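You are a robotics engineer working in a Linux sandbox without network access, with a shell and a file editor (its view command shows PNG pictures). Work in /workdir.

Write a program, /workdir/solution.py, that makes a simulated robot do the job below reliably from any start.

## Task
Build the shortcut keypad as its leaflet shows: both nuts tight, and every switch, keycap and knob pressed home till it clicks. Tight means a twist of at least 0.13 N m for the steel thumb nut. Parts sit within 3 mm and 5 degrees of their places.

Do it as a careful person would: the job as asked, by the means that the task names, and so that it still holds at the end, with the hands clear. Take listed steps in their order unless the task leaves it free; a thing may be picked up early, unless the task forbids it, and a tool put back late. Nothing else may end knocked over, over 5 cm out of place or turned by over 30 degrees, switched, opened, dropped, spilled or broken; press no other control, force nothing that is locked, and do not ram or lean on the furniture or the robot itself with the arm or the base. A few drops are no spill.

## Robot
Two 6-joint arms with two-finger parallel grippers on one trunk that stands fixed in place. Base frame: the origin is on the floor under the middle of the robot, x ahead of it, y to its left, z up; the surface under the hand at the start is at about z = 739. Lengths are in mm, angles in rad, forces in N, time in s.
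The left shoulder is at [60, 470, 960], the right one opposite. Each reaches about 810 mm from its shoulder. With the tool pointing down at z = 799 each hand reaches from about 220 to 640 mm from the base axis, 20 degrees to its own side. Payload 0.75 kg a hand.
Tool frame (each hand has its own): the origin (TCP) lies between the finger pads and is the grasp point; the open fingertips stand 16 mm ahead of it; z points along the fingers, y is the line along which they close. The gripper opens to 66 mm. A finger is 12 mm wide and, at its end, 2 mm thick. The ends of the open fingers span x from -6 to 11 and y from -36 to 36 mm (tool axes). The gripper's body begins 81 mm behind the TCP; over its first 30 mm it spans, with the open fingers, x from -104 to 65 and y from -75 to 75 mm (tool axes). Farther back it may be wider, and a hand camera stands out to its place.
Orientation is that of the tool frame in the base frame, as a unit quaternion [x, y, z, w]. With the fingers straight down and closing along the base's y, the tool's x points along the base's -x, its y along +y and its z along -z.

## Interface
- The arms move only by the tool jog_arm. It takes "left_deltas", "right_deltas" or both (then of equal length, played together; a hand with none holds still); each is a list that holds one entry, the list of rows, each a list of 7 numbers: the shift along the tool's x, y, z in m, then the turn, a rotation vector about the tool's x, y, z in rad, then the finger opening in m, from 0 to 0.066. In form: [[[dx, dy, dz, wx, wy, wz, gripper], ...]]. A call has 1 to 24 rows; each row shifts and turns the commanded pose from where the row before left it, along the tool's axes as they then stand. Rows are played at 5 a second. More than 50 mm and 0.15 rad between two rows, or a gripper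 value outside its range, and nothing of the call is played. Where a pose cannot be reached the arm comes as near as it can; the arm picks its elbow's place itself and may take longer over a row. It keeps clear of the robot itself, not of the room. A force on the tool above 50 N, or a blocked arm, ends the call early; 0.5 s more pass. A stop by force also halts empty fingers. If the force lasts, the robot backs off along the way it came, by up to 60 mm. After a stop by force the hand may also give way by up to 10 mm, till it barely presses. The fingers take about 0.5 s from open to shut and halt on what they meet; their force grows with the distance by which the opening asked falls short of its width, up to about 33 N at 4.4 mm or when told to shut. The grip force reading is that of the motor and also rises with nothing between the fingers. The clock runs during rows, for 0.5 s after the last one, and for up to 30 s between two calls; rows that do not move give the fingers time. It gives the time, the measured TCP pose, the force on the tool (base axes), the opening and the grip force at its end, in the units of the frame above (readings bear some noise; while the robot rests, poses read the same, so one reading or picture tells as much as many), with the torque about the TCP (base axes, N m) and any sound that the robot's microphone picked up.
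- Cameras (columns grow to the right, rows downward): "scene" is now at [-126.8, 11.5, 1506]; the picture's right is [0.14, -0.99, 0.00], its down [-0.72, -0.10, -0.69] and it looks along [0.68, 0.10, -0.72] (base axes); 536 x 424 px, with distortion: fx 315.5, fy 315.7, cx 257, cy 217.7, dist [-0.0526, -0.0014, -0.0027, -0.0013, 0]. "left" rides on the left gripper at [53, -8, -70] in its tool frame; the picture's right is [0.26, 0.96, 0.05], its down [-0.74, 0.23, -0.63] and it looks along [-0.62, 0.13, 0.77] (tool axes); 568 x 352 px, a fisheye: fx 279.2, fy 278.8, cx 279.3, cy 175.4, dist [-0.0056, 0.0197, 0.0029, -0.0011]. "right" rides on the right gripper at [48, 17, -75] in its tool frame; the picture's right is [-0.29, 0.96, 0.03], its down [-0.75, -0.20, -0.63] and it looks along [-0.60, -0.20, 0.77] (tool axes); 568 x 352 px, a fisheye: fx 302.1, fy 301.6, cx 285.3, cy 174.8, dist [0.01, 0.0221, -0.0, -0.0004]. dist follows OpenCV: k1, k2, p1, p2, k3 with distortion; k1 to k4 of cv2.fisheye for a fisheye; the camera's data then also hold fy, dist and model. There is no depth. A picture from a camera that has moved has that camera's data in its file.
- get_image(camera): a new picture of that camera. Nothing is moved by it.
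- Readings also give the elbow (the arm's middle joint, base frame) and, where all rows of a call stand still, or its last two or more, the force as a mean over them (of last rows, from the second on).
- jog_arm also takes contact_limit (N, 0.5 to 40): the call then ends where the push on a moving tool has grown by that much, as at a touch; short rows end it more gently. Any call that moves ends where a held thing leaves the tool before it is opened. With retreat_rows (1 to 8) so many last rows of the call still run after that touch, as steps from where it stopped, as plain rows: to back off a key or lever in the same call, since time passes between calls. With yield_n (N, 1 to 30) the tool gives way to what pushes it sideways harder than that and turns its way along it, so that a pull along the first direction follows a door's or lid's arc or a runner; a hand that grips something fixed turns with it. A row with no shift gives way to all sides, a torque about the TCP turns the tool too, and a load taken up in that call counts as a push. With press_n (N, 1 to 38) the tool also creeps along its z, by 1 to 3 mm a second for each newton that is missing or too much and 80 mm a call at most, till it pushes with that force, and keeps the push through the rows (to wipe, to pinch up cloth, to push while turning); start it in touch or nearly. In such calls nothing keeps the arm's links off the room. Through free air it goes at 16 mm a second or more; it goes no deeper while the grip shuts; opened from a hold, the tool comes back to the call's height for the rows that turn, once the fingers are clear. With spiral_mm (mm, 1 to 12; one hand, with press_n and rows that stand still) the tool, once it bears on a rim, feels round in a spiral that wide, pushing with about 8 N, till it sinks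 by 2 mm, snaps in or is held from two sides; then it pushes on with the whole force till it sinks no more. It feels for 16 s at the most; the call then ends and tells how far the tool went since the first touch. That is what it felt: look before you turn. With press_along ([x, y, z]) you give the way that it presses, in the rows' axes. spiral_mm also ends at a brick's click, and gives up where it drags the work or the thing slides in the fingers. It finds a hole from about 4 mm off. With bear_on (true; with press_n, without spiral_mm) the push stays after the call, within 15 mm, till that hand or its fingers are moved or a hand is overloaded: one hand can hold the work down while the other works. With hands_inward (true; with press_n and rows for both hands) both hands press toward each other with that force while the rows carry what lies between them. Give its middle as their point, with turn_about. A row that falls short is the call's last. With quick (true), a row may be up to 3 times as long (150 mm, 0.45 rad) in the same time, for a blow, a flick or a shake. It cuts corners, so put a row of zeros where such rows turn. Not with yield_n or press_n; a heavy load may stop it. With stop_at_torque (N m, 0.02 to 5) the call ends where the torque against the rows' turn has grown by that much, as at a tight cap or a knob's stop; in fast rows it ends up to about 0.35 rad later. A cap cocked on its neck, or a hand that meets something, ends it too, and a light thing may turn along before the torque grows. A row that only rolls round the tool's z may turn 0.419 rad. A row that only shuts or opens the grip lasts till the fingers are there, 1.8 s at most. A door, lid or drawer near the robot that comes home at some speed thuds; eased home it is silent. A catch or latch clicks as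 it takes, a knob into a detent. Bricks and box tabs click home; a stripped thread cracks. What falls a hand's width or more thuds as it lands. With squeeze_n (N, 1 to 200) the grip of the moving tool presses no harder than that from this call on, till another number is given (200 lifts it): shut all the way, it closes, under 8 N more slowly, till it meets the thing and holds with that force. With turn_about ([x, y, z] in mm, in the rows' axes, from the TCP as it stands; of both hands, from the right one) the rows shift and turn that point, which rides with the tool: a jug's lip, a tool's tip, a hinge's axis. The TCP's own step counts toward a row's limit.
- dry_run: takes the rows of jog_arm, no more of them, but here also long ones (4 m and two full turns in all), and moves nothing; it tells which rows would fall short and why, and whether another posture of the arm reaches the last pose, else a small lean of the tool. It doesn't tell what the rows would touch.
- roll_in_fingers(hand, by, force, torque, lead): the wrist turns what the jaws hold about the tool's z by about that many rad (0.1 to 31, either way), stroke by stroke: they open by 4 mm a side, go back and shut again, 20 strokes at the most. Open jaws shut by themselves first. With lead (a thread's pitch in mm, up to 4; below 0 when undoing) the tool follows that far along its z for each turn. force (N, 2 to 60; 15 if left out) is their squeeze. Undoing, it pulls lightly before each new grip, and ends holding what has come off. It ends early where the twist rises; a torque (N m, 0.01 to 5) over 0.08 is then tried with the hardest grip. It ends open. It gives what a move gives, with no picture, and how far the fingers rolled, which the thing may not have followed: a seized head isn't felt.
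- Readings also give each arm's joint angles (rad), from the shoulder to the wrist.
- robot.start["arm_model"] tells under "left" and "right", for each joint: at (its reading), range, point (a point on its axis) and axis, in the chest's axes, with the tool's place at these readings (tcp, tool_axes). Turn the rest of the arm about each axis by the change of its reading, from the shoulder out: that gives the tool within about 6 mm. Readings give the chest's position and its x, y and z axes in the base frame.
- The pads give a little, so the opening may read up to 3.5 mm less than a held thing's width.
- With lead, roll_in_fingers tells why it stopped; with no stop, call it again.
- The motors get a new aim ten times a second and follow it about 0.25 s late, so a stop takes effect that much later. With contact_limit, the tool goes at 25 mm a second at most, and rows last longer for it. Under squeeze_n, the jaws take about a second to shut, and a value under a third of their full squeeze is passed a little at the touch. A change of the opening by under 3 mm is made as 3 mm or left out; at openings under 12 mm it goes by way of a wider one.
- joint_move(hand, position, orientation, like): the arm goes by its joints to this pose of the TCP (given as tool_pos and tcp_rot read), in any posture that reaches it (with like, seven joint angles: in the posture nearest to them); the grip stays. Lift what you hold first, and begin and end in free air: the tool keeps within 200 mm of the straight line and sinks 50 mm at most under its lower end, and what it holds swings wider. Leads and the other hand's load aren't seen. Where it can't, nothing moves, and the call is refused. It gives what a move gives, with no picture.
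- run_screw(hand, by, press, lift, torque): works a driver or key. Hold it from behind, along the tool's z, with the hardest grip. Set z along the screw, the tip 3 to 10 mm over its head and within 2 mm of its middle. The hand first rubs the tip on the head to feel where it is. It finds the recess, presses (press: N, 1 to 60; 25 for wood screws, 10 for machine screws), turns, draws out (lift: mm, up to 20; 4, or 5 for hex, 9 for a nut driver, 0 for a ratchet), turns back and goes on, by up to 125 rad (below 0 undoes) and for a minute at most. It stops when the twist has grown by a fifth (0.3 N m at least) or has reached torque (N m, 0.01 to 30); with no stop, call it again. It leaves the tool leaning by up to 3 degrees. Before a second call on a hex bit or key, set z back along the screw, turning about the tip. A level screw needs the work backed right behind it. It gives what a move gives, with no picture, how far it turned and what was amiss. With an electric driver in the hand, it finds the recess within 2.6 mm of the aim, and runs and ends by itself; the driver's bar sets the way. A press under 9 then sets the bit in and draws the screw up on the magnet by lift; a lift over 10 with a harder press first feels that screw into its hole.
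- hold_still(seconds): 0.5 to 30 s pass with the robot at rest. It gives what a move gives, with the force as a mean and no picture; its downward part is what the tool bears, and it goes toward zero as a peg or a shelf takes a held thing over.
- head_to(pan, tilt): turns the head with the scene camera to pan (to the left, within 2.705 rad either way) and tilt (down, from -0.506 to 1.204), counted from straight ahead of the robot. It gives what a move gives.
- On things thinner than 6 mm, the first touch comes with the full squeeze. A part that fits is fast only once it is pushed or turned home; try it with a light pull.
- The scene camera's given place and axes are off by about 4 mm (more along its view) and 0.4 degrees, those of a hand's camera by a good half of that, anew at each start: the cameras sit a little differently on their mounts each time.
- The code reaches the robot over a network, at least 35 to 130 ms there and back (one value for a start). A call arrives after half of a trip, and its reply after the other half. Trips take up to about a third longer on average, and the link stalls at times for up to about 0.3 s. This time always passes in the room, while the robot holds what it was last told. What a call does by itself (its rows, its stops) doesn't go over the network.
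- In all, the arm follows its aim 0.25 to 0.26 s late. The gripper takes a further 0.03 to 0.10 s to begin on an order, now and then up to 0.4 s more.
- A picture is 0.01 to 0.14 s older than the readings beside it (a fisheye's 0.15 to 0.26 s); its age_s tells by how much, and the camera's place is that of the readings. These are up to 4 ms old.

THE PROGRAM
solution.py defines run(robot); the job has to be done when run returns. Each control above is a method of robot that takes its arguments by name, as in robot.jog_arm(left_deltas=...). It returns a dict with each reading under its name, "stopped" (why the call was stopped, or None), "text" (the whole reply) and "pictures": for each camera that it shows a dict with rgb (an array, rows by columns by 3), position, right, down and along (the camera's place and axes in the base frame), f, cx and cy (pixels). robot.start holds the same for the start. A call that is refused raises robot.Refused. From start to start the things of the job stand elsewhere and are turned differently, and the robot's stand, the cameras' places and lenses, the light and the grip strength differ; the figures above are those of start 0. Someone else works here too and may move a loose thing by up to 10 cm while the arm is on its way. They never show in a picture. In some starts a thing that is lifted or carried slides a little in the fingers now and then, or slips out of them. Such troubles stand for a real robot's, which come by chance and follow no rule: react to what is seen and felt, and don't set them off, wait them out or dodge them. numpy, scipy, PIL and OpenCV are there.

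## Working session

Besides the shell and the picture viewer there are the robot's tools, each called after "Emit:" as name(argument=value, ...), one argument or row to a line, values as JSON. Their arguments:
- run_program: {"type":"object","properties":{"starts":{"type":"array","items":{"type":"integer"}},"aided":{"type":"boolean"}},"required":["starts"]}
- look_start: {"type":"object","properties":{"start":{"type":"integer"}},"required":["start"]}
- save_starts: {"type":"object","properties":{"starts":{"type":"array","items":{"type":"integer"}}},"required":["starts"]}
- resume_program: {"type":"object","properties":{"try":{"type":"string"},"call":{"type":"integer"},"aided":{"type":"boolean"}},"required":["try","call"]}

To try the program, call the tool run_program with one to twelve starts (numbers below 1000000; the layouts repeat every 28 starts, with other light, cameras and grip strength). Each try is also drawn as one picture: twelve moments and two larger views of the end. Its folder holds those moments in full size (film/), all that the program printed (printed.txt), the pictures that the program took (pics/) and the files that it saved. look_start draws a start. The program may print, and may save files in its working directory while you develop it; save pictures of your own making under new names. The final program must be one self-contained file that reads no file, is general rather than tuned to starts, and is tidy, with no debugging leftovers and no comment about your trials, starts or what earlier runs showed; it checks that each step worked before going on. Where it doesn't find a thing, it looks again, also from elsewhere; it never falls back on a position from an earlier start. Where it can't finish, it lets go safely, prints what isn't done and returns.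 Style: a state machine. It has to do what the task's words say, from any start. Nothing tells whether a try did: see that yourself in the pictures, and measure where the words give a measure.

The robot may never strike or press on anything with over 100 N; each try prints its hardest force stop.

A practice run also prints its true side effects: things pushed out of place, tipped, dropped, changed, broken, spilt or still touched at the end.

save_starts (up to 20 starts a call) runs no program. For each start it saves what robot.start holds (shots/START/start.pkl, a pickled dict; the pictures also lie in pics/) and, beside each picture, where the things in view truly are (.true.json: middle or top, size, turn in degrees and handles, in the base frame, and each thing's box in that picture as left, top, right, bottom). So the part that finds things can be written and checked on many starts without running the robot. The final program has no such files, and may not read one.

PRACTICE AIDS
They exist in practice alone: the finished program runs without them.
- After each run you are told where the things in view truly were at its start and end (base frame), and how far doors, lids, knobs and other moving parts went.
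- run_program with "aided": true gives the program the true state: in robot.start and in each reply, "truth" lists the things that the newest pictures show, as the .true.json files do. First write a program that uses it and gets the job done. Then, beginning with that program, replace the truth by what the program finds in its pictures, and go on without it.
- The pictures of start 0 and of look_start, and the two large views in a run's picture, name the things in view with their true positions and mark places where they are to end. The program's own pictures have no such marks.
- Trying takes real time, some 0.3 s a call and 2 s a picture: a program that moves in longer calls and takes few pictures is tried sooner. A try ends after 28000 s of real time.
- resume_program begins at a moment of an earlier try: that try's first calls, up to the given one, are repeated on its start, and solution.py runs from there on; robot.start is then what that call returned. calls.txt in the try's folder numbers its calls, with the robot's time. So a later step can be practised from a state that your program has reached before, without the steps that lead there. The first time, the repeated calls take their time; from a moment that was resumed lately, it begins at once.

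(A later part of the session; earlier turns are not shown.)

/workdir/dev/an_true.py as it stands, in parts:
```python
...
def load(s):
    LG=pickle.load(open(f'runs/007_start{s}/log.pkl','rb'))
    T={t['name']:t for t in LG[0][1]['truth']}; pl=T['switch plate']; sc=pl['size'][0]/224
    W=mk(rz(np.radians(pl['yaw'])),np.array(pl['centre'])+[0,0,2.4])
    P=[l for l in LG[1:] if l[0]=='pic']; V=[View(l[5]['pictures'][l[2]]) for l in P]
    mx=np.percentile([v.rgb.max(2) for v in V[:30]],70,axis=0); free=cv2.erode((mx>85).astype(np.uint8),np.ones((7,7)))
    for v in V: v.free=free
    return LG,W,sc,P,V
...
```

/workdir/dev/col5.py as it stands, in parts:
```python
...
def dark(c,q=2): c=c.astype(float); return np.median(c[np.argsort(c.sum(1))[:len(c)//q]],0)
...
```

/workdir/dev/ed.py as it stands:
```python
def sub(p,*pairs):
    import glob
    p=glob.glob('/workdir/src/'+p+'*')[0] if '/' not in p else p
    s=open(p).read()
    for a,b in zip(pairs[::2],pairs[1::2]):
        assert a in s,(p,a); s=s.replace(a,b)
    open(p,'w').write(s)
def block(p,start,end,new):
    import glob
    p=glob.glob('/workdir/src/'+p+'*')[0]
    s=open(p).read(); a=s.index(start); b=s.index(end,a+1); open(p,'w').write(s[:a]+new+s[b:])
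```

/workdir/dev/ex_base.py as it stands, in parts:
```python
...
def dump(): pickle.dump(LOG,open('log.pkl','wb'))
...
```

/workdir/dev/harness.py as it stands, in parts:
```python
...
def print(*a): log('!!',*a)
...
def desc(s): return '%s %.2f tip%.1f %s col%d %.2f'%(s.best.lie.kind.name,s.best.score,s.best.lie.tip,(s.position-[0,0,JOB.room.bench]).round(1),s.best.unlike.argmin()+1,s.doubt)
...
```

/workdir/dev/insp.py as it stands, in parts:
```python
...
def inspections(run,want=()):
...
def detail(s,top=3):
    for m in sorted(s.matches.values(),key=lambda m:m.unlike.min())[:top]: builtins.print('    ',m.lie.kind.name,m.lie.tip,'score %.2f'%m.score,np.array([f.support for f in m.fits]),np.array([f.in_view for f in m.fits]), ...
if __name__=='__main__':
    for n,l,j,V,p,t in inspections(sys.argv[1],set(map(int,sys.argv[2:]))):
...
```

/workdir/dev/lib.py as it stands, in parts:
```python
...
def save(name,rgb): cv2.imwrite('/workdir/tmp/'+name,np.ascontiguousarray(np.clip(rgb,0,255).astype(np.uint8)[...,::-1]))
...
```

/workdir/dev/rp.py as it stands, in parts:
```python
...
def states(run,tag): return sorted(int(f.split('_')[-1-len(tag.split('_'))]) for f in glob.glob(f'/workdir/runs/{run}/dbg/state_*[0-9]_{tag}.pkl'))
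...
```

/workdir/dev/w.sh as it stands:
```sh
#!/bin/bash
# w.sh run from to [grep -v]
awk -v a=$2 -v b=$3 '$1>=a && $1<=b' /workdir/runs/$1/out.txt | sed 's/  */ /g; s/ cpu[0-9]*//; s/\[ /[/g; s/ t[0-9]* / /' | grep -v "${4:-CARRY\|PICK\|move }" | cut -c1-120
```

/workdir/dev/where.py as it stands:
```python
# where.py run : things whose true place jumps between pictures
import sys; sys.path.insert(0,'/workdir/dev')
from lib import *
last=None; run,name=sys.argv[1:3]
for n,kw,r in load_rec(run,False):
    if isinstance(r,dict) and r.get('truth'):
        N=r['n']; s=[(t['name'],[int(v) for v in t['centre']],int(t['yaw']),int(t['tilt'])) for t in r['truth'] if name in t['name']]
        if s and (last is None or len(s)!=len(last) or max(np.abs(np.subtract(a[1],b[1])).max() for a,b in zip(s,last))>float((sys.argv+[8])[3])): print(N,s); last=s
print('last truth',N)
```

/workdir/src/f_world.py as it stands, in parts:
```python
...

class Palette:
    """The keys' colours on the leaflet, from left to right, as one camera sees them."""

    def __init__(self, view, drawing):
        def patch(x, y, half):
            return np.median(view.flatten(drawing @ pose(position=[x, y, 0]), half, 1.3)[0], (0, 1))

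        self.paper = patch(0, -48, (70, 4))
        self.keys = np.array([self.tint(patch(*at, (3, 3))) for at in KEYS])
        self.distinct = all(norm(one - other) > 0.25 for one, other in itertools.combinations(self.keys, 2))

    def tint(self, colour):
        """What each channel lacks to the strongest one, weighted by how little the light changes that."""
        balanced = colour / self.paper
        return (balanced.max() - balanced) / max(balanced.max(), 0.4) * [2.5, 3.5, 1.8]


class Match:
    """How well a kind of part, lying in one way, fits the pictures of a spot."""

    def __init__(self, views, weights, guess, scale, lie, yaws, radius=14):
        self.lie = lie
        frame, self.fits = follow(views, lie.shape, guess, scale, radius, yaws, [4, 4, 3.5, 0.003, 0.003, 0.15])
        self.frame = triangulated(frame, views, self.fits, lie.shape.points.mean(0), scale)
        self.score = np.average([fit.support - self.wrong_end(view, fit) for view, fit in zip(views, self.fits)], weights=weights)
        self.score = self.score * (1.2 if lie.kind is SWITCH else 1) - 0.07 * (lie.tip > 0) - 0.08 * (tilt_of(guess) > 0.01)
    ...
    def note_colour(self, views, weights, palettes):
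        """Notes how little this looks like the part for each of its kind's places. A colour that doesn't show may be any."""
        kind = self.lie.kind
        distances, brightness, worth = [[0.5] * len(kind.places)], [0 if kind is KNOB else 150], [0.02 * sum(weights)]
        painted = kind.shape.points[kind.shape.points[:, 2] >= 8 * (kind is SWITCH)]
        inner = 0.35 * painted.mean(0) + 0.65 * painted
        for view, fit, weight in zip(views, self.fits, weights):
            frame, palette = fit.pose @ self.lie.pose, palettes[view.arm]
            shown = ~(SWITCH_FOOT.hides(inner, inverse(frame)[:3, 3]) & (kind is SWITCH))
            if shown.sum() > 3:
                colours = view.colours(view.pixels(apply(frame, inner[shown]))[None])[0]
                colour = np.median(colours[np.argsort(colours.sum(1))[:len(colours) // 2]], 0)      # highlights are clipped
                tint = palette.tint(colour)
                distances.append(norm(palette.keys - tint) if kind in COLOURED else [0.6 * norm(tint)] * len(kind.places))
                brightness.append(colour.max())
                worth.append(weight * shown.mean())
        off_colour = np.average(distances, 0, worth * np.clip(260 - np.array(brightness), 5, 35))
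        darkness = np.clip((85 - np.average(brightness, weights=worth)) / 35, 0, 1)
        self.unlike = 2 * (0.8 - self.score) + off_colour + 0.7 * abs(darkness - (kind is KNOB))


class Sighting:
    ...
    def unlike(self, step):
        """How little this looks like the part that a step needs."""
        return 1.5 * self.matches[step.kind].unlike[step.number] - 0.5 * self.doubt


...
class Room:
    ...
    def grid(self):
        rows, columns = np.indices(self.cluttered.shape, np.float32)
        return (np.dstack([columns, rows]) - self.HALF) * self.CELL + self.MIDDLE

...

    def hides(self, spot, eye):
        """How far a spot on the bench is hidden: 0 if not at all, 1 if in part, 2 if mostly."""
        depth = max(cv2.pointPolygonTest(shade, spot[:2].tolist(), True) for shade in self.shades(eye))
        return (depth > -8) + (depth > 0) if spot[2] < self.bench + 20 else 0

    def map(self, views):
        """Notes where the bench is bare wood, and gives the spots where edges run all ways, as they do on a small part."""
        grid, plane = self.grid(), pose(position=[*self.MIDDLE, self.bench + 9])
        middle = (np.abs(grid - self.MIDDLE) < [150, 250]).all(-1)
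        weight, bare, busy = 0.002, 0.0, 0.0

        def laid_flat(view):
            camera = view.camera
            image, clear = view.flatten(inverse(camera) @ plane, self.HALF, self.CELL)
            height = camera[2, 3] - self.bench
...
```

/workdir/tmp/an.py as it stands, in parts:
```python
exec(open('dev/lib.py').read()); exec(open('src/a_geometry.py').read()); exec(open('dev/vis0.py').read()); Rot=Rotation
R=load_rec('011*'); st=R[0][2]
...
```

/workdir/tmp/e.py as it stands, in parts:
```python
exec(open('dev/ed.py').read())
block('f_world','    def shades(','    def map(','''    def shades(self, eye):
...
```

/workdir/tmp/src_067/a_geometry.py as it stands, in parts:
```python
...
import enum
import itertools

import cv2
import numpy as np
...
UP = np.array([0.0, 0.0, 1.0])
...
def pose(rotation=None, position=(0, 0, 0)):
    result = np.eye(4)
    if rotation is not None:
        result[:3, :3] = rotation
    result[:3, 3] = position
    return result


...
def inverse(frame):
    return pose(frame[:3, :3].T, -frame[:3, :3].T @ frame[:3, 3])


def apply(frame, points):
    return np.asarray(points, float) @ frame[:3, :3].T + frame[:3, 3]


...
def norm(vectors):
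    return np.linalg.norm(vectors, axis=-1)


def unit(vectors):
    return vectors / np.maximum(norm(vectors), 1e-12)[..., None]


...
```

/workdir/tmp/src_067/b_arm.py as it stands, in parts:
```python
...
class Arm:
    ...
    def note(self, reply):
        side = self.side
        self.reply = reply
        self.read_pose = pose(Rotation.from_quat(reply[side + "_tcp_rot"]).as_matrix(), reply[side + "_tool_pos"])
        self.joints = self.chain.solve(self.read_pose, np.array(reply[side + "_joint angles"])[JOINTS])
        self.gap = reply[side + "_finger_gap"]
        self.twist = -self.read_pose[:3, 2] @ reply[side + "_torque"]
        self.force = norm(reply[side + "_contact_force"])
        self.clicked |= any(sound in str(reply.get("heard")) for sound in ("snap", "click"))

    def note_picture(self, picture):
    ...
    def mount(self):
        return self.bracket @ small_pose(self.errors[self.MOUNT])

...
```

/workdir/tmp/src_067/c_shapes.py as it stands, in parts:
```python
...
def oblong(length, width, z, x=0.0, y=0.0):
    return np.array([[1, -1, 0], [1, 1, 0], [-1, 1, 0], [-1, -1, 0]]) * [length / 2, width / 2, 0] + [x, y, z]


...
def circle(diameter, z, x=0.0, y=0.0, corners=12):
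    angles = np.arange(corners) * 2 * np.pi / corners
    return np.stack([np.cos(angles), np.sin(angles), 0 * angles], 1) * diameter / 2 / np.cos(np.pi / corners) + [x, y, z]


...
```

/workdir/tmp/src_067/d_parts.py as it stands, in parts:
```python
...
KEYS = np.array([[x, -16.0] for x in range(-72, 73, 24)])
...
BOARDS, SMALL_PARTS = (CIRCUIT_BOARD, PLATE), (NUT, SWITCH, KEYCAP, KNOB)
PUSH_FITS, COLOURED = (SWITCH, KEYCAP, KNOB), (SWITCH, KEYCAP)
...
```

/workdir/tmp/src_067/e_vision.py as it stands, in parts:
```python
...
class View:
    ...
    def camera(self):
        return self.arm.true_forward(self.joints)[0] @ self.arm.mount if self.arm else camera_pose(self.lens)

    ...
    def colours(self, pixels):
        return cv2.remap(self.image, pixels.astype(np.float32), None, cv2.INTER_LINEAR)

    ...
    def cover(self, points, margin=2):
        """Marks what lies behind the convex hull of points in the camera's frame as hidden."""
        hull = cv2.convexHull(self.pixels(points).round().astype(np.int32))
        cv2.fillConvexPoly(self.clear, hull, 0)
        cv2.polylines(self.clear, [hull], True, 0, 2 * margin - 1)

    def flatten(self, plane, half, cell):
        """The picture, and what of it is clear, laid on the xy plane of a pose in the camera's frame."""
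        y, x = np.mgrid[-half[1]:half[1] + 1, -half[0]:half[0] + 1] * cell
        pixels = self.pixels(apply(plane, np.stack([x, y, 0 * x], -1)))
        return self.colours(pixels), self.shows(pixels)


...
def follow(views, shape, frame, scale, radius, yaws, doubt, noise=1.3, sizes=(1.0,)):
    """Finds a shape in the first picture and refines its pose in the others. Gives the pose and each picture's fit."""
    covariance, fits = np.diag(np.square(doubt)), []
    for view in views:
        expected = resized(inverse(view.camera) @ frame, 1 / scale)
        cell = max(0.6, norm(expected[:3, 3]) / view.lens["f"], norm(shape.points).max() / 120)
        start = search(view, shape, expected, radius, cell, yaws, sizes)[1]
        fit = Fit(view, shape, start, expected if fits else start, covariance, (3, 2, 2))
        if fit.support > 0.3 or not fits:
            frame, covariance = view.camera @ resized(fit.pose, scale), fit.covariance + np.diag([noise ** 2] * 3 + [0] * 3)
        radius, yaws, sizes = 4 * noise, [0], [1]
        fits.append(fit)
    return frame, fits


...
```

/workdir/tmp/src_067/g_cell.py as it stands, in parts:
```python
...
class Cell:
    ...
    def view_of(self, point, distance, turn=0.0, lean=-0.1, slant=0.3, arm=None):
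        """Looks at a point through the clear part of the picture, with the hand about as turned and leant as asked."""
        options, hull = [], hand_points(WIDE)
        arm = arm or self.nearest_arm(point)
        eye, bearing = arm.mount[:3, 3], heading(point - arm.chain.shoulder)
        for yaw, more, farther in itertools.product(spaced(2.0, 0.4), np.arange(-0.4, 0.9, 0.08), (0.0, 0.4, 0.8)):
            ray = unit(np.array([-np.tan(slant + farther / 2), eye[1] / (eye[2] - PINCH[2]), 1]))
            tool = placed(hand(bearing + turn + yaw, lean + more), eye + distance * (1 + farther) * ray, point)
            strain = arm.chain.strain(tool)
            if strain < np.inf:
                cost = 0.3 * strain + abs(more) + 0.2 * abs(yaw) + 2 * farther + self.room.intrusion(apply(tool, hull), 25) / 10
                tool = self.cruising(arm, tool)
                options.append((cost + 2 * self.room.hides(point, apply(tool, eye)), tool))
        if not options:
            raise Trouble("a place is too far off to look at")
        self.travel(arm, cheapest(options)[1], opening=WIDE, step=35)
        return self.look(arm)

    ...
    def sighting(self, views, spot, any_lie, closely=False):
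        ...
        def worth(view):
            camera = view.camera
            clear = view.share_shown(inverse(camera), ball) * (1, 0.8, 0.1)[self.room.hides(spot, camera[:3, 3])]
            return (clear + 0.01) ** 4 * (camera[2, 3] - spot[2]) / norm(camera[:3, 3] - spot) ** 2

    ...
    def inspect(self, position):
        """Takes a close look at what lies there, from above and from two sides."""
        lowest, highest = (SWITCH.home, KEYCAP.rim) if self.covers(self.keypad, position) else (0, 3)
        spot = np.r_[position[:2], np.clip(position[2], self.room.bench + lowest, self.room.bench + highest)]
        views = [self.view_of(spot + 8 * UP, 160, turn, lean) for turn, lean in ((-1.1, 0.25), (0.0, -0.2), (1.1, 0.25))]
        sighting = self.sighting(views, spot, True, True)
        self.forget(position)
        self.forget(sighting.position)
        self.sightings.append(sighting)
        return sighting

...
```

```bash
cd /workdir && python - <<'E'
exec(open('dev/ed.py').read())
block('f_world','class Palette:','class Match:','''class Palette:
    """The keys' colours on the leaflet, from left to right, as one camera sees them. The print only comes near the plastic."""

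    WEIGHTS = np.array([[2.5, 0, 0], [0, 3.7, 0], [0, -1.3, 1.9]])
    PLASTICS = np.array([[0, 0.35, 0.24], [0, 0.47, 0.8], [0, 0.14, 0.77], [0, 0.69, 0.74],     # pink, orange, yellow, red
                         [0.5, 0, 0.47], [0.66, 0.48, 0], [0.02, 0.04, 0.04]]) @ WEIGHTS        # green, blue, white

    def __init__(self, view, drawing):
        def patch(x, y, half):
            return np.median(view.flatten(drawing @ pose(position=[x, y, 0]), half, 1.3)[0], (0, 1))

        self.paper = patch(0, -48, (70, 4))
        printed = np.array([self.tint(patch(*at, (3, 3))) for at in KEYS])
        plastics = self.PLASTICS[linear_sum_assignment(norm(printed[:, None] - self.PLASTICS) ** 2)[1]]
        self.keys = printed + np.clip(0.7 * (plastics - printed), -0.4, 0.4)
        self.distinct = all(norm(one - other) > 0.25 for one, other in itertools.combinations(printed, 2))

    def tint(self, colour):
        """What each channel lacks to the strongest one, weighted by how little the light changes that."""
        balanced = colour / self.paper
        return (balanced.max() - balanced) / max(balanced.max(), 0.4) @ self.WEIGHTS


''')
sub('f_world','''                colour = np.median(colours[np.argsort(colours.sum(1))[:len(colours) // 2]], 0)      # highlights are clipped
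                tint = palette.tint(colour)
                distances.append(norm(palette.keys - tint) if kind in COLOURED else [0.6 * norm(tint)] * len(kind.places))
                brightness.append(colour.max())
''','''                dark, deep = (np.median(colours[np.argsort(lightness)[:len(colours) // share]], 0)      # highlights are washed out
                              for lightness, share in ((colours.sum(1), 2), (colours.min(1), 4)))
                distances.append(norm(palette.keys - palette.tint(deep)) if kind in COLOURED
                                 else [0.7 * norm(palette.tint(dark))] * len(kind.places))
                brightness.append(dark.max())
''')
sub('b_arm','''        self.clicked |= any(sound in str(reply.get("heard")) for sound in ("snap", "click"))
''','''        for sound in re.findall("snap|click|pop", str(reply.get("heard"))):
            self.clicked = sound != "pop"       # with a pop it has come out again
''')
sub('a_geometry','import itertools\n','import itertools\nimport re\n')
E
cat >> dev/rp.py <<'E'
_replay=replay
def replay(run,call,tag='*'):
    j=_replay(run,call,tag)
    if run<'068':
        for p in j.cell.palettes.values():
            pr=p.keys/[2.5,3.5,1.8]@Palette.WEIGHTS; pl=Palette.PLASTICS[linear_sum_assignment(norm(pr[:,None]-Palette.PLASTICS)**2)[1]]
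            p.keys=pr+np.clip(0.7*(pl-pr),-0.4,0.4)
    return j
E
cat dev/off.py | head; cat dev/cm.py; python dev/insp.py 067_start180 801 1052 1192 1256; grep inspect runs/067_start129/out.txt | head -30 | cut -c1-100
```

```text
# offline helpers: load src, replay a recording
import sys; sys.path.insert(0,'/workdir/dev')
from lib import *
import time
for _f in sorted(glob.glob('/workdir/src/*.py')): exec(compile(open(_f).read(),_f,'exec'))
np.set_printoptions(precision=2,suppress=True,linewidth=220)
class Fake:
    def __init__(s,start): s.start=start
def truth_of(rec):
    T={}
exec(open('/workdir/dev/rp.py').read())
import sys
run,call=sys.argv[1],int(sys.argv[2]); kind={'s':SWITCH,'k':KEYCAP}[sys.argv[3]]
j=replay(run,call); L=j.loose_parts(); inv={v:k for k,v in L.items()}
for s in j.cell.sightings:
    m=s.matches[kind]
    if m.unlike.min()<1.1 or s in inv and inv[s].kind is kind: builtins.print(s.position.round(),s.best.lie.kind.name,'sc%.2f'%m.score,m.unlike.round(2),inv.get(s))
801 thumb nut 0.53 tip1.6 [586.3 255.3  15. ] col1 0.75 => thumb nut 0.54 tip1.6 [588.2 255.1  15.4] col1 0.71 ('orange key switch', 0)
     thumb nut 1.57 score 0.54 [0.76 0.68 0.79] [1. 1. 1.] [0.71 0.71] [588. 255. 746.]
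     keycap 0.7 score -0.04 [0.43 0.39 0.34] [1. 1. 1.] [3.61 1.88 2.81 2.59 4.16 2.88 3.35] [588. 268. 735.]
     switch 0.63 score -0.16 [0.31 0.32 0.27] [1. 1. 1.] [3.86 2.13 3.07 2.84 4.41 3.13 3.6 ] [587. 267. 738.]
     left [0.31 0.32 0.29]
1052 thumb nut 0.51 tip1.6 [588.5 255.   14.9] col1 0.81 => thumb nut 0.51 tip1.6 [587.9 255.1  15.5] col1 0.77 ('orange key switch', 0)
     thumb nut 1.57 score 0.51 [0.76 0.74 0.66] [1. 1. 1.] [0.77 0.77] [588. 255. 746.]
     switch 1.36 score 0.01 [0.39 0.27 0.38] [1. 1. 1.] [3.58 1.78 2.84 2.34 3.97 2.71 3.26] [590. 267. 737.]
     keycap 1.58 score -0.04 [0.55 0.55 0.32] [1. 1. 1.] [3.29 3.1  3.09 3.5  3.84 2.53 1.82] [591. 255. 741.]
     left [0.3  0.33 0.29]
1192 thumb nut 0.29 tip1.6 [590.1 255.1   6.1] col1 1.23 => thumb nut 0.30 tip1.6 [590.3 255.2   7.2] col1 1.19 ('orange key switch', 0)
     thumb nut 1.57 score 0.30 [0.67 0.53 0.32] [1. 1. 1.] [1.19 1.19] [590. 255. 738.]
     keycap 1.58 score 0.03 [0.51 0.32 0.33] [1. 1. 1.] [3.5  1.74 2.72 2.42 4.01 2.74 3.23] [583. 265. 736.]
     switch 0.63 score -0.28 [0.25 0.27 0.35] [1. 1. 1.] [4.1  2.34 3.31 3.06 4.63 3.35 3.82] [585. 267. 740.]
     left [0.26 0.31 0.34]
1256 thumb nut 0.35 tip1.6 [589.7 255.4   8.3] col1 1.12 => thumb nut 0.37 tip1.6 [589.3 255.5   7. ] col1 1.05 ('orange key switch', 0)
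     thumb nut 1.57 score 0.37 [0.7  0.57 0.32] [1. 1. 1.] [1.05 1.05] [589. 255. 738.]
     keycap 0 score -0.21 [0.27 0.43 0.28] [1. 1. 1.] [3.61 3.41 3.41 3.81 4.17 2.85 2.16] [580. 253. 741.]
     switch 1.36 score -0.15 [0.29 0.24 0.29] [1. 1. 1.] [3.72 2.29 3.1  2.81 4.08 2.63 3.13] [586. 267. 736.]
     left [0.25 0.31 0.35]
223 t405   inspect keycap 0.75 tip0.0 [371.4  62.4   1.3] col6 0.51
246 t442   inspect keycap 0.85 tip0.0 [380.  334.1  -0.4] col2 0.28
269 t491   inspect thumb nut 0.72 tip0.0 [ 499.1 -100.2    1.6] col1 0.27
293 t534   inspect thumb nut 0.84 tip0.0 [334.   63.    1.3] col1 0.03
299 t548   inspect thumb nut 0.82 tip0.0 [334.   63.1   1. ] col1 0.03
423 t734   inspect thumb nut 0.51 tip0.0 [ 546.4 -196.7    1.3] col1 0.85
441 t768   inspect keycap -0.75 tip1.9 [ 540.2 -201.3    1.3] col3 3.60
500 t889   inspect thumb nut 0.71 tip0.0 [ 585.2 -233.4    2.3] col1 0.28
626 t1083   inspect switch 0.78 tip0.0 [534.5 130.6   0.4] col1 0.24
725 t1230   inspect switch 0.68 tip0.0 [407.3 121.1  21.3] col1 0.54
731 t1246   inspect switch 0.68 tip0.0 [407.4 120.9  21.2] col1 0.49
779 t1314   inspect switch 0.46 tip0.0 [494.1 375.1  -1.1] col2 1.12
840 t1440   inspect switch 0.71 tip0.0 [518.  231.2   5.8] col6 0.51
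898 t1549   inspect switch 0.72 tip0.0 [518.  231.4   5.6] col2 0.48
1000 t1705   inspect switch 0.67 tip0.0 [397.7  97.3  18.8] col6 0.61
1006 t1719   inspect switch 0.68 tip0.0 [397.5  97.4  18.4] col6 0.57
1065 t1829   inspect switch 0.64 tip0.0 [397.8  97.2  18.3] col6 0.66
1162 t1969   inspect switch 0.67 tip0.0 [397.4  96.9  18.8] col6 0.58
1168 t1984   inspect switch 0.67 tip0.0 [397.3  96.9  18.8] col6 0.59
1228 t2102   inspect switch 0.68 tip0.0 [397.3  96.9  18.5] col6 0.58
1321 t2246   inspect switch 0.58 tip0.0 [394.   98.5  20.8] col6 0.74
1327 t2262   inspect switch 0.05 tip3.1 [375.4  30.2  15. ] col3 1.86
1333 t2284   inspect switch 0.58 tip0.0 [394.   98.3  20.9] col6 0.74
1394 t2418   inspect switch 0.21 tip3.1 [391.9  75.3  14.5] col3 1.55
1400 t2438   inspect switch -0.02 tip3.1 [374.3  26.   13.7] col1 2.13
1406 t2459   inspect switch -0.09 tip3.1 [382.1  53.2  14.4] col3 2.14
1412 t2478   inspect switch 0.49 tip0.0 [494.  374.9  -0.7] col2 1.02
1471 t2589   inspect switch 0.60 tip0.0 [393.9  98.3  20.9] col6 0.70
1531 t2712   inspect switch 0.65 tip0.0 [258.8 212.5   0.4] col3 0.60
1580 t2778   inspect switch 0.68 tip0.0 [674.8 318.3  -0.6] col4 0.66
```

```bash
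cd /workdir && cat dev/zm.py; python dev/zm.py 067_start180 "orange key switch" 40 3 797 799 801 1048 1050 1052; python dev/where.py 067_start180 "orange key switch" 1.5 | head
```

```text
# zm.py run name mm cols calls... : zoom on the true place of a thing
exec(open('/workdir/dev/rp.py').read())
run,name,mm,cols=sys.argv[1],sys.argv[2],float(sys.argv[3]),int(sys.argv[4]); C=calls_of(run); ims=[]
want=[n for a in sys.argv[5:] for n in range(int(a.split('-')[0]),int(a.split('-')[-1])+1) if n in C and C[n][0]=='get_image']
S=sorted((int(f.split('state_')[1].split('_')[0]) for f in glob.glob(f'/workdir/runs/{run}/dbg/state_*')))
for n in want:
    j=replay(run,max(s for s in S if s<=max(n,S[1])))
    if ',' in name: p=np.array(list(map(float,name.split(','))))
    else: p=np.array(min(((abs(k-n+0.5),t['centre']) for k in C for t in C[k][2].get('truth') or [] if name in t['name']))[1])
    v=view_at(j,n); q=apply(inverse(v.camera),p); z=unit(q); up=v.camera[:3,:3].T@UP; x=unit(np.cross(z,up)); 
    im,_=v.flatten(pose(np.stack([x,np.cross(z,x),z],1),q),(110,110),mm/220); im=np.ascontiguousarray((255*(im/255)**0.7).clip(0,255).astype(np.uint8))
    cv2.putText(im,str(n),(2,12),0,0.45,(255,255,0)); ims.append(im)
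save('m.png',grid(ims,cols))
13 [('orange key switch', [588, 263, 739], 14, 0)]
last truth 2137
```

View /workdir/tmp/m.png

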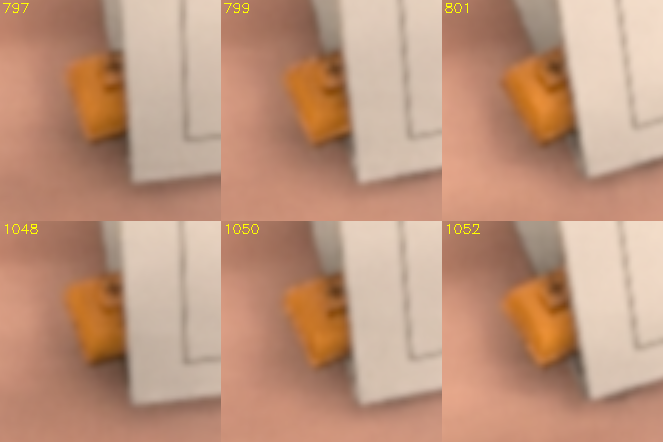

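```bash
cd /workdir && cat > /tmp/a.py <<'E'
exec(open('/workdir/dev/insp.py').read().replace("__name__=='__main__'","False"))
P=builtins.print
for n,l,j,V,p,t in inspections('067_start180',{801,1052,1192,1256,1329}):
    r=j.room; P(n,p,[ (v.camera[:3,3].round(),r.hides(np.array([585,263,r.bench+8]),v.camera[:3,3])) for v in V])
P(apply(r.leaflet,oblong(r.leaflet_width,r.leaflet_width*0.71,0,y=r.leaflet_width*0.355)).round(),r.bench)
for c in states('067_start180','CHOOSE'):
    if 700<c<1330:
        j=replay('067_start180',c,'CHOOSE'); P(c,[desc(s) for s in j.cell.sightings if norm(s.position[:2]-[588,263])<30])
E
python /tmp/a.py; bash dev/w.sh 067_start180 785 1340 'fit\|  at\|press\|gap' | cut -c1-140 | head -50
```

```text
801 [586.3 255.3 733.8] [(array([504., 270., 877.]), 1), (array([510., 275., 879.]), 1), (array([508., 285., 876.]), 1)]
1052 [588.5  255.   733.74] [(array([505., 270., 875.]), 1), (array([510., 276., 880.]), 1), (array([507., 286., 876.]), 1)]
1192 [590.1  255.1  733.68] [(array([513., 303., 877.]), 1), (array([512., 276., 882.]), 1), (array([505., 252., 878.]), 1)]
1256 [589.7  255.4  733.66] [(array([512., 301., 875.]), 1), (array([511., 275., 882.]), 1), (array([503., 253., 878.]), 1)]
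1329 [593.3  255.5  733.67] [(array([504., 270., 877.]), 1), (array([510., 275., 880.]), 1), (array([502., 252., 877.]), 1)]
[[ 603. -181.  735.]
 [ 754. -172. 1009.]
 [ 729.  269. 1009.]
 [ 577.  260.  735.]] 730.6687634247401
740 ['switch 0.40 tip0.0 [589.  261.9   1. ] col2 0.93']
794 ['switch 0.50 tip0.0 [587.7 260.9   1.1] col2 0.64']
859 ['keycap 0.26 tip1.6 [586.8 266.9   0.1] col2 1.41', 'thumb nut 0.53 tip1.6 [586.3 255.3  15.1] col1 0.75']
917 ['thumb nut 0.39 tip1.6 [590.9 255.5   3.4] col1 1.04']
984 ['switch 0.32 tip0.0 [589.2 260.7   1.7] col2 1.25']
1045 ['switch 0.63 tip0.0 [587.5 261.    1.6] col2 0.49']
1116 ['thumb nut 0.38 tip1.6 [585.8 254.5   8.8] col1 1.06']
1186 ['switch 0.45 tip0.0 [588.5 262.4   3.4] col2 0.94']
1250 ['switch 0.49 tip0.0 [588.1 261.8   3.7] col2 0.79']
1322 ['switch 0.61 tip0.0 [587.1 261.1  -0.8] col2 0.87']
794 parts 15 of 84 missing [] worst 1.06 scale 0.927
794 FIND switch 2
801 inspect thumb nut 0.53 tip1.6 [586.3 255.3 15. ] col1 0.75
807 inspect switch 0.78 tip0.0 [360.3 152.1 0.2] col4 0.22
807 SURVEY switch 2
859 parts 14 of 77 missing ['switch 4'] worst 0.87 scale 0.926
859 FIND switch 2
865 inspect switch 0.77 tip0.0 [360.3 152.1 0.3] col4 0.19
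865 SURVEY switch 2
917 parts 15 of 75 missing [] worst 1.28 scale 0.927
917 FIND switch 2
924 inspect thumb nut 0.36 tip0.0 [391.6 -59.8 10.9] col1 1.38
932 inspect switch 0.80 tip0.0 [360.2 152.2 0.3] col4 0.17
932 SURVEY switch 2
984 parts 14 of 82 missing ['switch 4'] worst 0.99 scale 0.926
984 FIND switch 2
990 inspect switch 0.82 tip0.0 [360.2 152.1 0.2] col4 0.14
990 SURVEY switch 2
1045 parts 15 of 73 missing [] worst 1.01 scale 0.926
1045 FIND switch 2
1052 inspect thumb nut 0.51 tip1.6 [588.5 255. 14.9] col1 0.81
1058 inspect switch 0.11 tip3.1 [389.2 51.8 14.6] col1 1.89
1064 inspect switch 0.80 tip0.0 [360.1 152.2 0.5] col4 0.16
1064 SURVEY switch 2
1116 parts 15 of 85 missing [] worst 1.09 scale 0.926
1116 FIND switch 2
1124 inspect thumb nut -0.00 tip0.0 [221.9 -342.6 2.8] col1 2.77
1132 inspect switch 0.79 tip0.0 [360.2 152.1 0.1] col4 0.20
1132 SURVEY switch 2
1186 parts 15 of 89 missing [] worst 1.03 scale 0.926
1186 FIND switch 2
1192 inspect thumb nut 0.29 tip1.6 [590.1 255.1 6.1] col1 1.23
1198 inspect switch 0.80 tip0.0 [360. 152.1 0.4] col4 0.13
1198 SURVEY switch 2
1250 parts 15 of 92 missing [] worst 0.90 scale 0.926
1250 FIND switch 2
1256 inspect thumb nut 0.35 tip1.6 [589.7 255.4 8.3] col1 1.12
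1262 inspect switch 0.82 tip0.0 [359.9 152.1 0.5] col4 0.11
1268 inspect switch 0.22 tip3.1 [389.1 51.6 14.8] col1 1.66
1268 SURVEY switch 2
1322 parts 15 of 88 missing [] worst 0.87 scale 0.926
1322 FIND switch 2
1329 inspect thumb nut 0.51 tip1.6 [593.3 255.5 5.9] col1 0.79
1335 inspect switch 0.80 tip0.0 [360. 152.2 0.3] col4 0.16
```

```bash
cd /workdir && cp solution.py tmp/solution_067_dev.py && printf 'def run(robot):\n    print(robot.start["t"])\n' > solution.py
```

```text
(no output)
```

Emit:
resume_program(
  try="067_start118",
  call=1,
)

```text
start 118: the program ran to its end; ended at 3 s after 0 calls; force stops 0; side effects: none; picture: runs/068_start118/film.png
truly, at the start (base frame, mm): keypad base middle [459.0, -68.0, 752.0], turned -91.0 degrees; keypad circuit board middle [278.0, 200.0, 756.0], turned 102.0 degrees; switch plate middle [339.0, -151.0, 750.0], turned -90.0 degrees; steel thumb nut middle [285.0, -145.0, 742.0], turned -5.0 degrees; steel thumb nut middle [545.0, -219.0, 742.0], turned -146.0 degrees; pink key switch middle [266.0, 63.0, 746.0], turned 59.0 degrees; orange key switch middle [363.0, 152.0, 746.0], turned -94.0 degrees; yellow key switch middle [464.0, 103.0, 746.0], turned 50.0 degrees; green key switch middle [524.0, 113.0, 746.0], turned -44.0 degrees; red key switch middle [368.0, 201.0, 746.0], turned 97.0 degrees; blue key switch middle [543.0, 150.0, 746.0], turned -99.0 degrees; white key switch middle [351.0, 286.0, 746.0], turned 27.0 degrees; pink keycap middle [277.0, -69.0, 742.0], turned -180.0 degrees; orange keycap middle [544.0, -27.0, 742.0], turned 45.0 degrees; yellow keycap middle [552.0, 91.0, 742.0], turned 78.0 degrees; green keycap middle [481.0, -251.0, 742.0],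 turned -74.0 degrees
truly, at the end (base frame, mm): keypad base middle [459.0, -68.0, 752.0], turned -91.0 degrees; keypad circuit board middle [278.0, 200.0, 756.0], turned 102.0 degrees; switch plate middle [339.0, -151.0, 750.0], turned -90.0 degrees; steel thumb nut middle [285.0, -145.0, 742.0], turned -5.0 degrees; steel thumb nut middle [545.0, -219.0, 742.0], turned -146.0 degrees; pink key switch middle [266.0, 63.0, 746.0], turned 59.0 degrees; orange key switch middle [363.0, 152.0, 746.0], turned -94.0 degrees; yellow key switch middle [464.0, 103.0, 746.0], turned 50.0 degrees; green key switch middle [524.0, 113.0, 746.0], turned -44.0 degrees; red key switch middle [368.0, 201.0, 746.0], turned 97.0 degrees; blue key switch middle [543.0, 150.0, 746.0], turned -99.0 degrees; white key switch middle [351.0, 286.0, 746.0], turned 27.0 degrees; pink keycap middle [277.0, -69.0, 742.0], turned -180.0 degrees; orange keycap middle [544.0, -27.0, 742.0], turned 45.0 degrees; yellow keycap middle [552.0, 91.0, 742.0], turned 78.0 degrees; green keycap middle [481.0, -251.0, 742.0], turned -74.0 degrees
3.4
```

```bash
cd /workdir && cat src/*.py > solution.py && python -c "import solution"
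```

```text
(no output)
```

```bash
cd /workdir && python - <<'E'
exec(open('dev/ed.py').read())
block('f_world','    def hides(self, spot, eye):','    def map(self, views):','''    def hides(self, spot, eye):
        """What share of the bench round a spot is hidden from there."""
        shades, ring = self.shades(eye), circle(22, 0, *spot[:2], corners=24)[:, :2].tolist()
        hidden = [any(cv2.pointPolygonTest(shade, point, False) > 0 for shade in shades) for point in ring]
        return np.mean(hidden) * (spot[2] < self.bench + 20)

    def mask_leaflet(self, view, spot):
        """Where the leaflet stands in front of a spot, this keeps its edges from being taken for a part's."""
        x, _, z = apply(inverse(self.leaflet), spot + 9 * UP)
        if z < 2 and abs(x) < self.leaflet_width / 2 + 25:
            sheet = oblong(50, 70, 0, np.sign(x) * (self.leaflet_width / 2 - 25), 35)
            view.cover(apply(inverse(view.camera) @ self.leaflet, sheet))

''')
sub('g_cell','cost + 2 * self.room.hides(point, apply(tool, eye))','cost + 10 * self.room.hides(point, apply(tool, eye))',
 '* (1, 0.8, 0.1)[self.room.hides(spot, camera[:3, 3])]','* (1 - 0.9 * self.room.hides(spot, camera[:3, 3]))',
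 '''        sighting = self.sighting(views, spot, True, True)
''','''        for view in views:
            self.room.mask_leaflet(view, spot)
        sighting = self.sighting(views, spot, True, True)
''')
E
grep -n "^def circle\|^def oblong" -A4 src/c_shapes.py
cat > /tmp/a.py <<'E'
exec(open('/workdir/dev/insp.py').read().replace("__name__=='__main__'","False"))
P=builtins.print; ims=[]
for n,l,j,V,p,t in inspections('067_start180',{801,1052,1192,1256,1329}):
    r=j.room; p=np.array([587.7,261,r.bench+1])
    for v in V: r.mask_leaflet(v,p)
    s=j.cell.sighting(V,p,True,True); P(n,desc(s)); detail(s)
    if n in (801,1192):
        for v in V:
            q=apply(inverse(v.camera),p+8*UP); z=unit(q); up=v.camera[:3,:3].T@UP; x=unit(np.cross(z,up))
            im,c=v.flatten(pose(np.stack([x,np.cross(z,x),z],1),q),(90,90),50/180); ims.append((im*(0.6+0.4*c[...,None])).astype(np.uint8))
save('m.png',grid(ims,6))
j.cell.travel=lambda arm,t,**k:P(apply(t,arm.mount[:3,3]).round(),r.hides(p+8*UP,apply(t,arm.mount[:3,3]))); j.cell.look=lambda a:0
t0=time.time()
for turn,lean in ((-1.1, 0.25), (0.0, -0.2), (1.1, 0.25)): j.cell.view_of(p+8*UP,160,turn,lean)
P(time.time()-t0)
E
python /tmp/a.py
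```

```text
82:def oblong(length, width, z, x=0.0, y=0.0):
83-    return np.array([[1, -1, 0], [1, 1, 0], [-1, 1, 0], [-1, -1, 0]]) * [length / 2, width / 2, 0] + [x, y, z]
84-
85-
86-def square(width, z, x=0.0, y=0.0):
--
90:def circle(diameter, z, x=0.0, y=0.0, corners=12):
91-    angles = np.arange(corners) * 2 * np.pi / corners
92-    return np.stack([np.cos(angles), np.sin(angles), 0 * angles], 1) * diameter / 2 / np.cos(np.pi / corners) + [x, y, z]
93-
94-
801 switch 0.61 tip0.0 [589.9 262.2   2.4] col2 0.55
     switch 0 score 0.61 [0.62 0.5  0.48] [0.62 0.59 0.52] [2.38 0.55 1.64 1.16 2.77 1.5  2.04] [590. 262. 733.]
     keycap 0 score 0.24 [0.65 0.56 0.57] [0.46 0.37 0.37] [3.07 1.31 2.28 2.02 3.6  2.32 2.79] [589. 260. 740.]
     thumb nut 0 score 0.27 [0.39 0.4  0.44] [0.64 0.63 0.58] [2.29 2.29] [591. 263. 734.]
1052 switch 0.62 tip0.0 [589.3 262.2   3.2] col2 0.48
     switch 0 score 0.62 [0.63 0.53 0.48] [0.6  0.57 0.57] [2.33 0.48 1.6  1.12 2.69 1.39 1.94] [589. 262. 734.]
     keycap 0 score 0.46 [0.69 0.72 0.57] [0.48 0.39 0.4 ] [2.63 0.88 1.83 1.58 3.16 1.89 2.36] [594. 260. 735.]
     thumb nut 0 score 0.24 [0.48 0.47 0.42] [0.6  0.62 0.59] [2.35 2.35] [588. 262. 737.]
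1192 switch 0.62 tip0.0 [589.6 261.8   2.8] col2 0.47
     switch 0 score 0.62 [0.57 0.59 0.47] [0.54 0.65 0.44] [2.28 0.47 1.52 1.22 2.77 1.47 1.96] [590. 262. 733.]
     keycap 0 score 0.49 [0.75 0.72 0.6 ] [0.4  0.41 0.35] [2.54 0.82 1.74 1.54 3.11 1.83 2.28] [592. 259. 737.]
     thumb nut 0 score 0.27 [0.43 0.33 0.45] [0.6  0.79 0.49] [2.31 2.31] [592. 263. 730.]
1256 switch 0.55 tip0.0 [589.4 262.2   3. ] col2 0.62
     switch 0 score 0.55 [0.49 0.58 0.55] [0.59 0.63 0.52] [2.46 0.62 1.7  1.31 2.89 1.6  2.12] [589. 262. 734.]
     keycap 0 score 0.49 [0.78 0.67 0.72] [0.44 0.4  0.37] [2.55 0.81 1.75 1.52 3.09 1.82 2.28] [592. 260. 736.]
     thumb nut 0 score 0.27 [0.45 0.32 0.43] [0.61 0.79 0.53] [2.32 2.32] [592. 263. 731.]
1329 switch 0.49 tip0.0 [589.7 262.4   2.7] col2 0.74
     switch 0 score 0.49 [0.44 0.49 0.47] [0.59 0.57 0.51] [2.58 0.74 1.83 1.42 3.   1.7  2.23] [590. 262. 733.]
     keycap 0 score 0.34 [0.63 0.66 0.58] [0.45 0.43 0.35] [2.85 1.07 2.07 1.79 3.36 2.07 2.56] [589. 260. 739.]
     thumb nut 1.57 score 0.30 [0.44 0.52 0.71] [0.75 0.68 0.6 ] [2.23 2.23] [589. 265. 736.]
[616. 402. 826.] 0.0
[641. 434. 871.] 0.0
[541. 365. 857.] 0.2916666666666667
0.22155261039733887
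```

View /workdir/tmp/m.png

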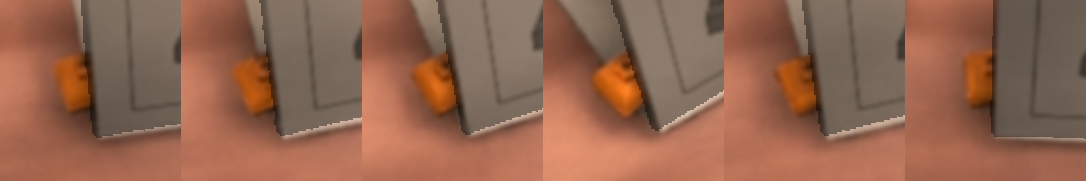

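```bash
cd /workdir && sed -i 's/cost + 10 \* self.room.hides/cost + 3.5 * self.room.hides/' src/g_cell.py && sed -i 's/{801,1052,1192,1256,1329}/{801}/' /tmp/a.py && python /tmp/a.py | tail -4; python dev/insp.py 067_start129 779 840 898 1412 1531 1580 423 | grep -v '^     \(knob\|thumb\)'; grep 'inspect switch' runs/067_start142/out.txt | head -8 | cut -c1-100
```

```text
[617. 402. 826.] 0.0
[574. 393. 839.] 0.125
[541. 365. 857.] 0.2916666666666667
0.2508363723754883
423 thumb nut 0.51 tip0.0 [ 546.4 -196.7    1.3] col1 0.85 => thumb nut 0.51 tip0.0 [ 546.5 -196.7    1.2] col1 0.82 ('steel thumb nut', 0)
     switch 1.8 score -0.88 [0.38 0.33 0.01] [1. 1. 1.] [5.66 4.47 4.44 4.9  4.32 5.09 3.88] [ 549. -196.  733.]
     keycap 0 score -1.13 [0.22 0.2  0.03] [1. 1. 1.] [6.13 4.71 4.75 5.34 4.7  5.38 4.55] [ 548. -198.  733.]
     left [0.09 0.08 0.5 ]
779 switch 0.46 tip0.0 [494.1 375.1  -1.1] col2 1.12 => switch 0.46 tip0.0 [494.1 375.1  -1.1] col2 0.90 ('orange key switch', 0)
     switch 0 score 0.46 [0.54 0.61 0.48] [1. 1. 1.] [2.98 0.9  1.74 2.46 1.61 1.7  2.01] [494. 375. 733.]
     keycap 0 score -0.23 [0.34 0.42 0.4 ] [1. 1. 1.] [4.45 2.28 3.05 3.83 3.12 3.13 3.48] [495. 375. 734.]
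     left [0.36 0.57 0.58]
840 switch 0.71 tip0.0 [518.  231.2   5.8] col6 0.51 => switch 0.72 tip0.0 [518.  231.1   5.8] col6 0.37 ('red key switch', 0)
     switch 0 score 0.72 [0.63 0.68 0.66] [1. 1. 1.] [2.23 0.91 2.08 2.63 1.17 0.37 2.05] [518. 231. 739.]
     keycap 0 score 0.05 [0.52 0.39 0.28] [1. 1. 1.] [3.59 2.26 3.45 4.01 2.57 1.66 3.45] [518. 231. 740.]
     left [0.2  0.18 0.16]
898 switch 0.72 tip0.0 [518.  231.4   5.6] col2 0.48 => switch 0.72 tip0.0 [518.  231.4   5.6] col6 0.37 ('red key switch', 0)
     switch 0 score 0.72 [0.61 0.7  0.68] [1. 1. 1.] [2.2  0.89 2.05 2.6  1.12 0.37 2.  ] [518. 231. 739.]
     keycap 0 score 0.12 [0.52 0.42 0.33] [1. 1. 1.] [3.47 2.09 3.28 3.85 2.43 1.53 3.3 ] [518. 231. 740.]
     left [0.19 0.18 0.17]
1412 switch 0.49 tip0.0 [494.  374.9  -0.7] col2 1.02 => switch 0.49 tip0.0 [494.  374.9  -0.7] col2 0.83 ('orange key switch', 0)
     switch 0 score 0.49 [0.55 0.54 0.62] [1. 1. 1.] [2.93 0.83 1.65 2.39 1.57 1.65 1.96] [494. 375. 732.]
     keycap 0 score -0.29 [0.33 0.33 0.41] [1. 1. 1.] [4.58 2.39 3.21 3.99 3.27 3.24 3.65] [495. 375. 733.]
     left [0.36 0.54 0.58]
1531 switch 0.65 tip0.0 [258.8 212.5   0.4] col3 0.60 => switch 0.65 tip0.0 [258.8 212.5   0.5] col3 0.47 ('yellow key switch', 0)
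     switch 0 score 0.65 [0.5  0.69 0.6 ] [1. 1. 1.] [3.29 1.61 0.47 1.58 2.03 2.45 1.65] [259. 213. 734.]
     keycap 0 score -0.31 [0.34 0.3  0.36] [1. 1. 1.] [5.24 3.51 2.34 3.53 3.99 4.36 3.64] [259. 212. 735.]
     left [0.19 0.12 0.21]
1580 switch 0.68 tip0.0 [674.8 318.3  -0.6] col4 0.66 => switch 0.68 tip0.0 [674.8 318.3  -0.6] col4 0.89 ('green key switch', 0)
     switch 0 score 0.68 [0.56 0.53 0.57] [1. 1. 1.] [2.76 2.15 1.61 0.89 2.16 2.8  1.62] [675. 318. 732.]
     keycap 0 score -0.03 [0.52 0.45 0.44] [1. 1. 1.] [4.37 3.68 3.08 2.33 3.75 4.36 3.21] [676. 318. 733.]
     left [0.07 0.09 0.11]
100 t195   inspect switch 0.74 tip0.0 [450.   93.4   0.3] col2 0.52
159 t304   inspect switch 0.73 tip0.0 [450.   93.2  -0.2] col2 0.54
182 t341   inspect switch 0.81 tip0.0 [378.3 416.2  -1.2] col2 0.48
910 t1525   inspect switch 0.72 tip0.0 [641.7 175.1   0.6] col2 0.68
916 t1538   inspect switch 0.79 tip0.0 [378.3 416.2  -1.4] col2 0.56
1007 t1675   inspect switch 0.72 tip0.0 [469.8  69.8  17.3] col2 0.58
1013 t1686   inspect switch 0.71 tip0.0 [641.3 175.7   1.2] col2 0.70
1071 t1787   inspect switch 0.72 tip0.0 [640.9 175.6   1.8] col2 0.67
```

```bash
cd /workdir && python dev/zm.py 067_start129 "orange key switch" 40 6 775 777 779 1408 1410 1412
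```

```text
(no output)
```

View /workdir/tmp/m.png

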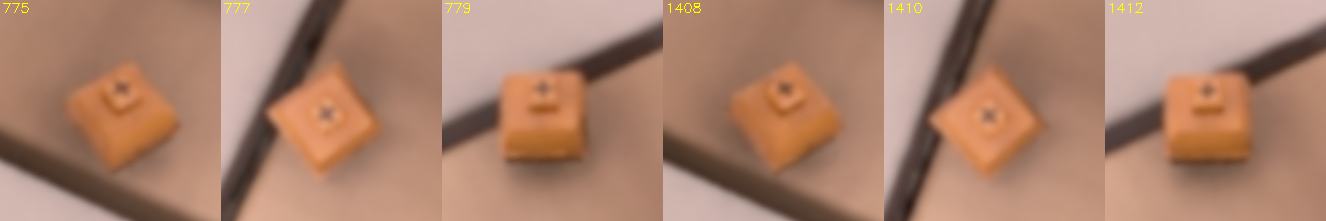

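```bash
cd /workdir && cat > dev/reg.py <<'E'
# reg.py runs... : all recorded inspections with a known truth -> tmp/reg_<run>.pkl
exec(open('/workdir/dev/insp.py').read().replace("__name__=='__main__'","False"))
N=['pink','orange','yellow','red','green','blue','white']
for run in sys.argv[1:]:
    out=[]
    for n,l,j,V,p,t in inspections(run):
        if not t: continue
        for v in V: j.room.mask_leaflet(v,p)
        s=j.cell.sighting(V,p,True,True); kind=next(k for k in SMALL_PARTS if k.name in t[0]); m=s.matches[kind]
        keys=j.cell.palettes[V[0].arm].keys; order=list(linear_sum_assignment(norm(keys[:,None]-Palette.PLASTICS)**2)[1])
        k=order.index(N.index(t[0].split()[0])) if kind in COLOURED else 0
        u=m.unlike; out.append((run,n,t,m.score,u[k],u[k]-2*(0.8-m.score),np.delete(u,k).min()-u[k] if kind in COLOURED else 9,min(x.unlike.min() for x in s.matches.values() if x is not m)-u[k],float(l.split()[-1])))
    pickle.dump(out,open(f'/workdir/tmp/reg_{run}.pkl','wb'))
E
export OMP_NUM_THREADS=1 OPENBLAS_NUM_THREADS=1; time (ls runs | grep ^067 | xargs -P2 -n1 python dev/reg.py); cat > dev/reg2.py <<'E'
import pickle,glob,numpy as np,sys
D=[x for f in sorted(glob.glob(f'/workdir/tmp/reg_{sys.argv[1]}*.pkl')) for x in pickle.load(open(f,'rb'))]
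for name in sorted({x[2][0] for x in D},key=lambda s:s.split()[::-1]):
    d=np.array([x[3:] for x in D if x[2][0]==name]); print('%-20s n%3d'%(name,len(d)),'unlike',np.percentile(d[:,1],[50,90]).round(2),'colour',np.percentile(d[:,2],[50,90,100]).round(2),'margin',d[:,3].min().round(2),'kind',d[:,4].min().round(2))
for x in D:
    if x[4]>0.85 or x[6]<0.2 or x[7]<0.2: print(x[0][9:],x[1],x[2],np.round(x[3:],2))
E
python dev/reg2.py 067
```

```text
blue keycap          n 22 unlike [-0.12  0.09] colour [0.13 0.27 2.46] margin -1.56 kind -2.03
green keycap         n 19 unlike [0.05 0.13] colour [0.14 0.22 0.3 ] margin 1.09 kind 1.65
orange keycap        n 15 unlike [0.17 0.31] colour [0.19 0.3  0.34] margin 0.47 kind 1.38
pink keycap          n 14 unlike [0.44 0.63] colour [0.24 0.3  0.34] margin 0.59 kind 0.84
red keycap           n 16 unlike [0.17 0.27] colour [0.25 0.38 0.38] margin 0.21 kind 1.81
white keycap         n 12 unlike [0.29 0.41] colour [0.15 0.29 0.76] margin 0.16 kind -1.26
yellow keycap        n 17 unlike [0.25 0.55] colour [0.2  0.33 0.59] margin 0.76 kind 1.39
black knob           n 15 unlike [0.07 0.16] colour [0.16 0.22 0.27] margin 9.0 kind 1.21
steel thumb nut      n 45 unlike [0.19 0.3 ] colour [0.18 0.25 0.57] margin 9.0 kind 0.14
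blue key switch      n 13 unlike [0.21 0.39] colour [0.18 0.26 0.27] margin 1.43 kind 1.07
green key switch     n 17 unlike [0.16 0.35] colour [0.16 0.26 0.65] margin 0.73 kind 1.35
orange key switch    n 25 unlike [0.52 0.99] colour [0.24 0.42 0.53] margin 0.22 kind 0.31
pink key switch      n 10 unlike [0.55 0.67] colour [0.18 0.24 0.26] margin 0.57 kind 0.76
red key switch       n 54 unlike [0.44 0.74] colour [0.24 0.36 0.42] margin 0.2 kind 0.86
white key switch     n 16 unlike [0.34 0.62] colour [0.12 0.27 0.32] margin 0.57 kind -0.0
yellow key switch    n 13 unlike [0.53 0.61] colour [0.25 0.38 0.41] margin 0.53 kind 1.05
112 1402 ('white keycap', 0) [-0.67  3.69  0.76  0.16 -1.26  2.82]
118 907 ('white key switch', 0) [0.58 0.54 0.1  0.94 0.13 0.54]
122 225 ('blue keycap', 0) [-0.28  4.62  2.46 -1.56 -2.03  3.32]
122 939 ('red key switch', 0) [0.59 0.85 0.42 0.77 1.29 0.74]
129 441 ('steel thumb nut', 0) [-0.61  3.39  0.57  9.    0.14  3.6 ]
129 779 ('orange key switch', 0) [0.46 0.9  0.22 0.71 0.81 1.12]
129 1580 ('green key switch', 0) [0.68 0.89 0.65 0.73 1.44 0.66]
142 916 ('red key switch', 0) [0.79 0.43 0.4  0.2  0.95 0.56]
142 1191 ('pink key switch', 0) [0.48 0.87 0.24 0.57 0.76 1.14]
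142 1249 ('orange key switch', 76) [0.56 0.98 0.51 0.29 1.42 1.14]
142 2145 ('orange key switch', 101) [0.48 1.05 0.42 0.41 0.97 1.12]
142 2203 ('orange key switch', 101) [0.51 0.99 0.42 0.41 0.94 1.04]
142 2276 ('orange key switch', 101) [0.52 0.96 0.39 0.45 1.02 1.09]
142 2282 ('red key switch', 23) [0.51 0.97 0.39 0.26 1.63 0.94]
142 2340 ('orange key switch', 101) [0.5  1.01 0.42 0.44 0.84 1.09]
180 1674 ('white key switch', 0) [ 0.48  0.73  0.08  0.87 -0.    0.72]
real	7m58.797s
user	15m39.524s
sys	0m3.005s
```

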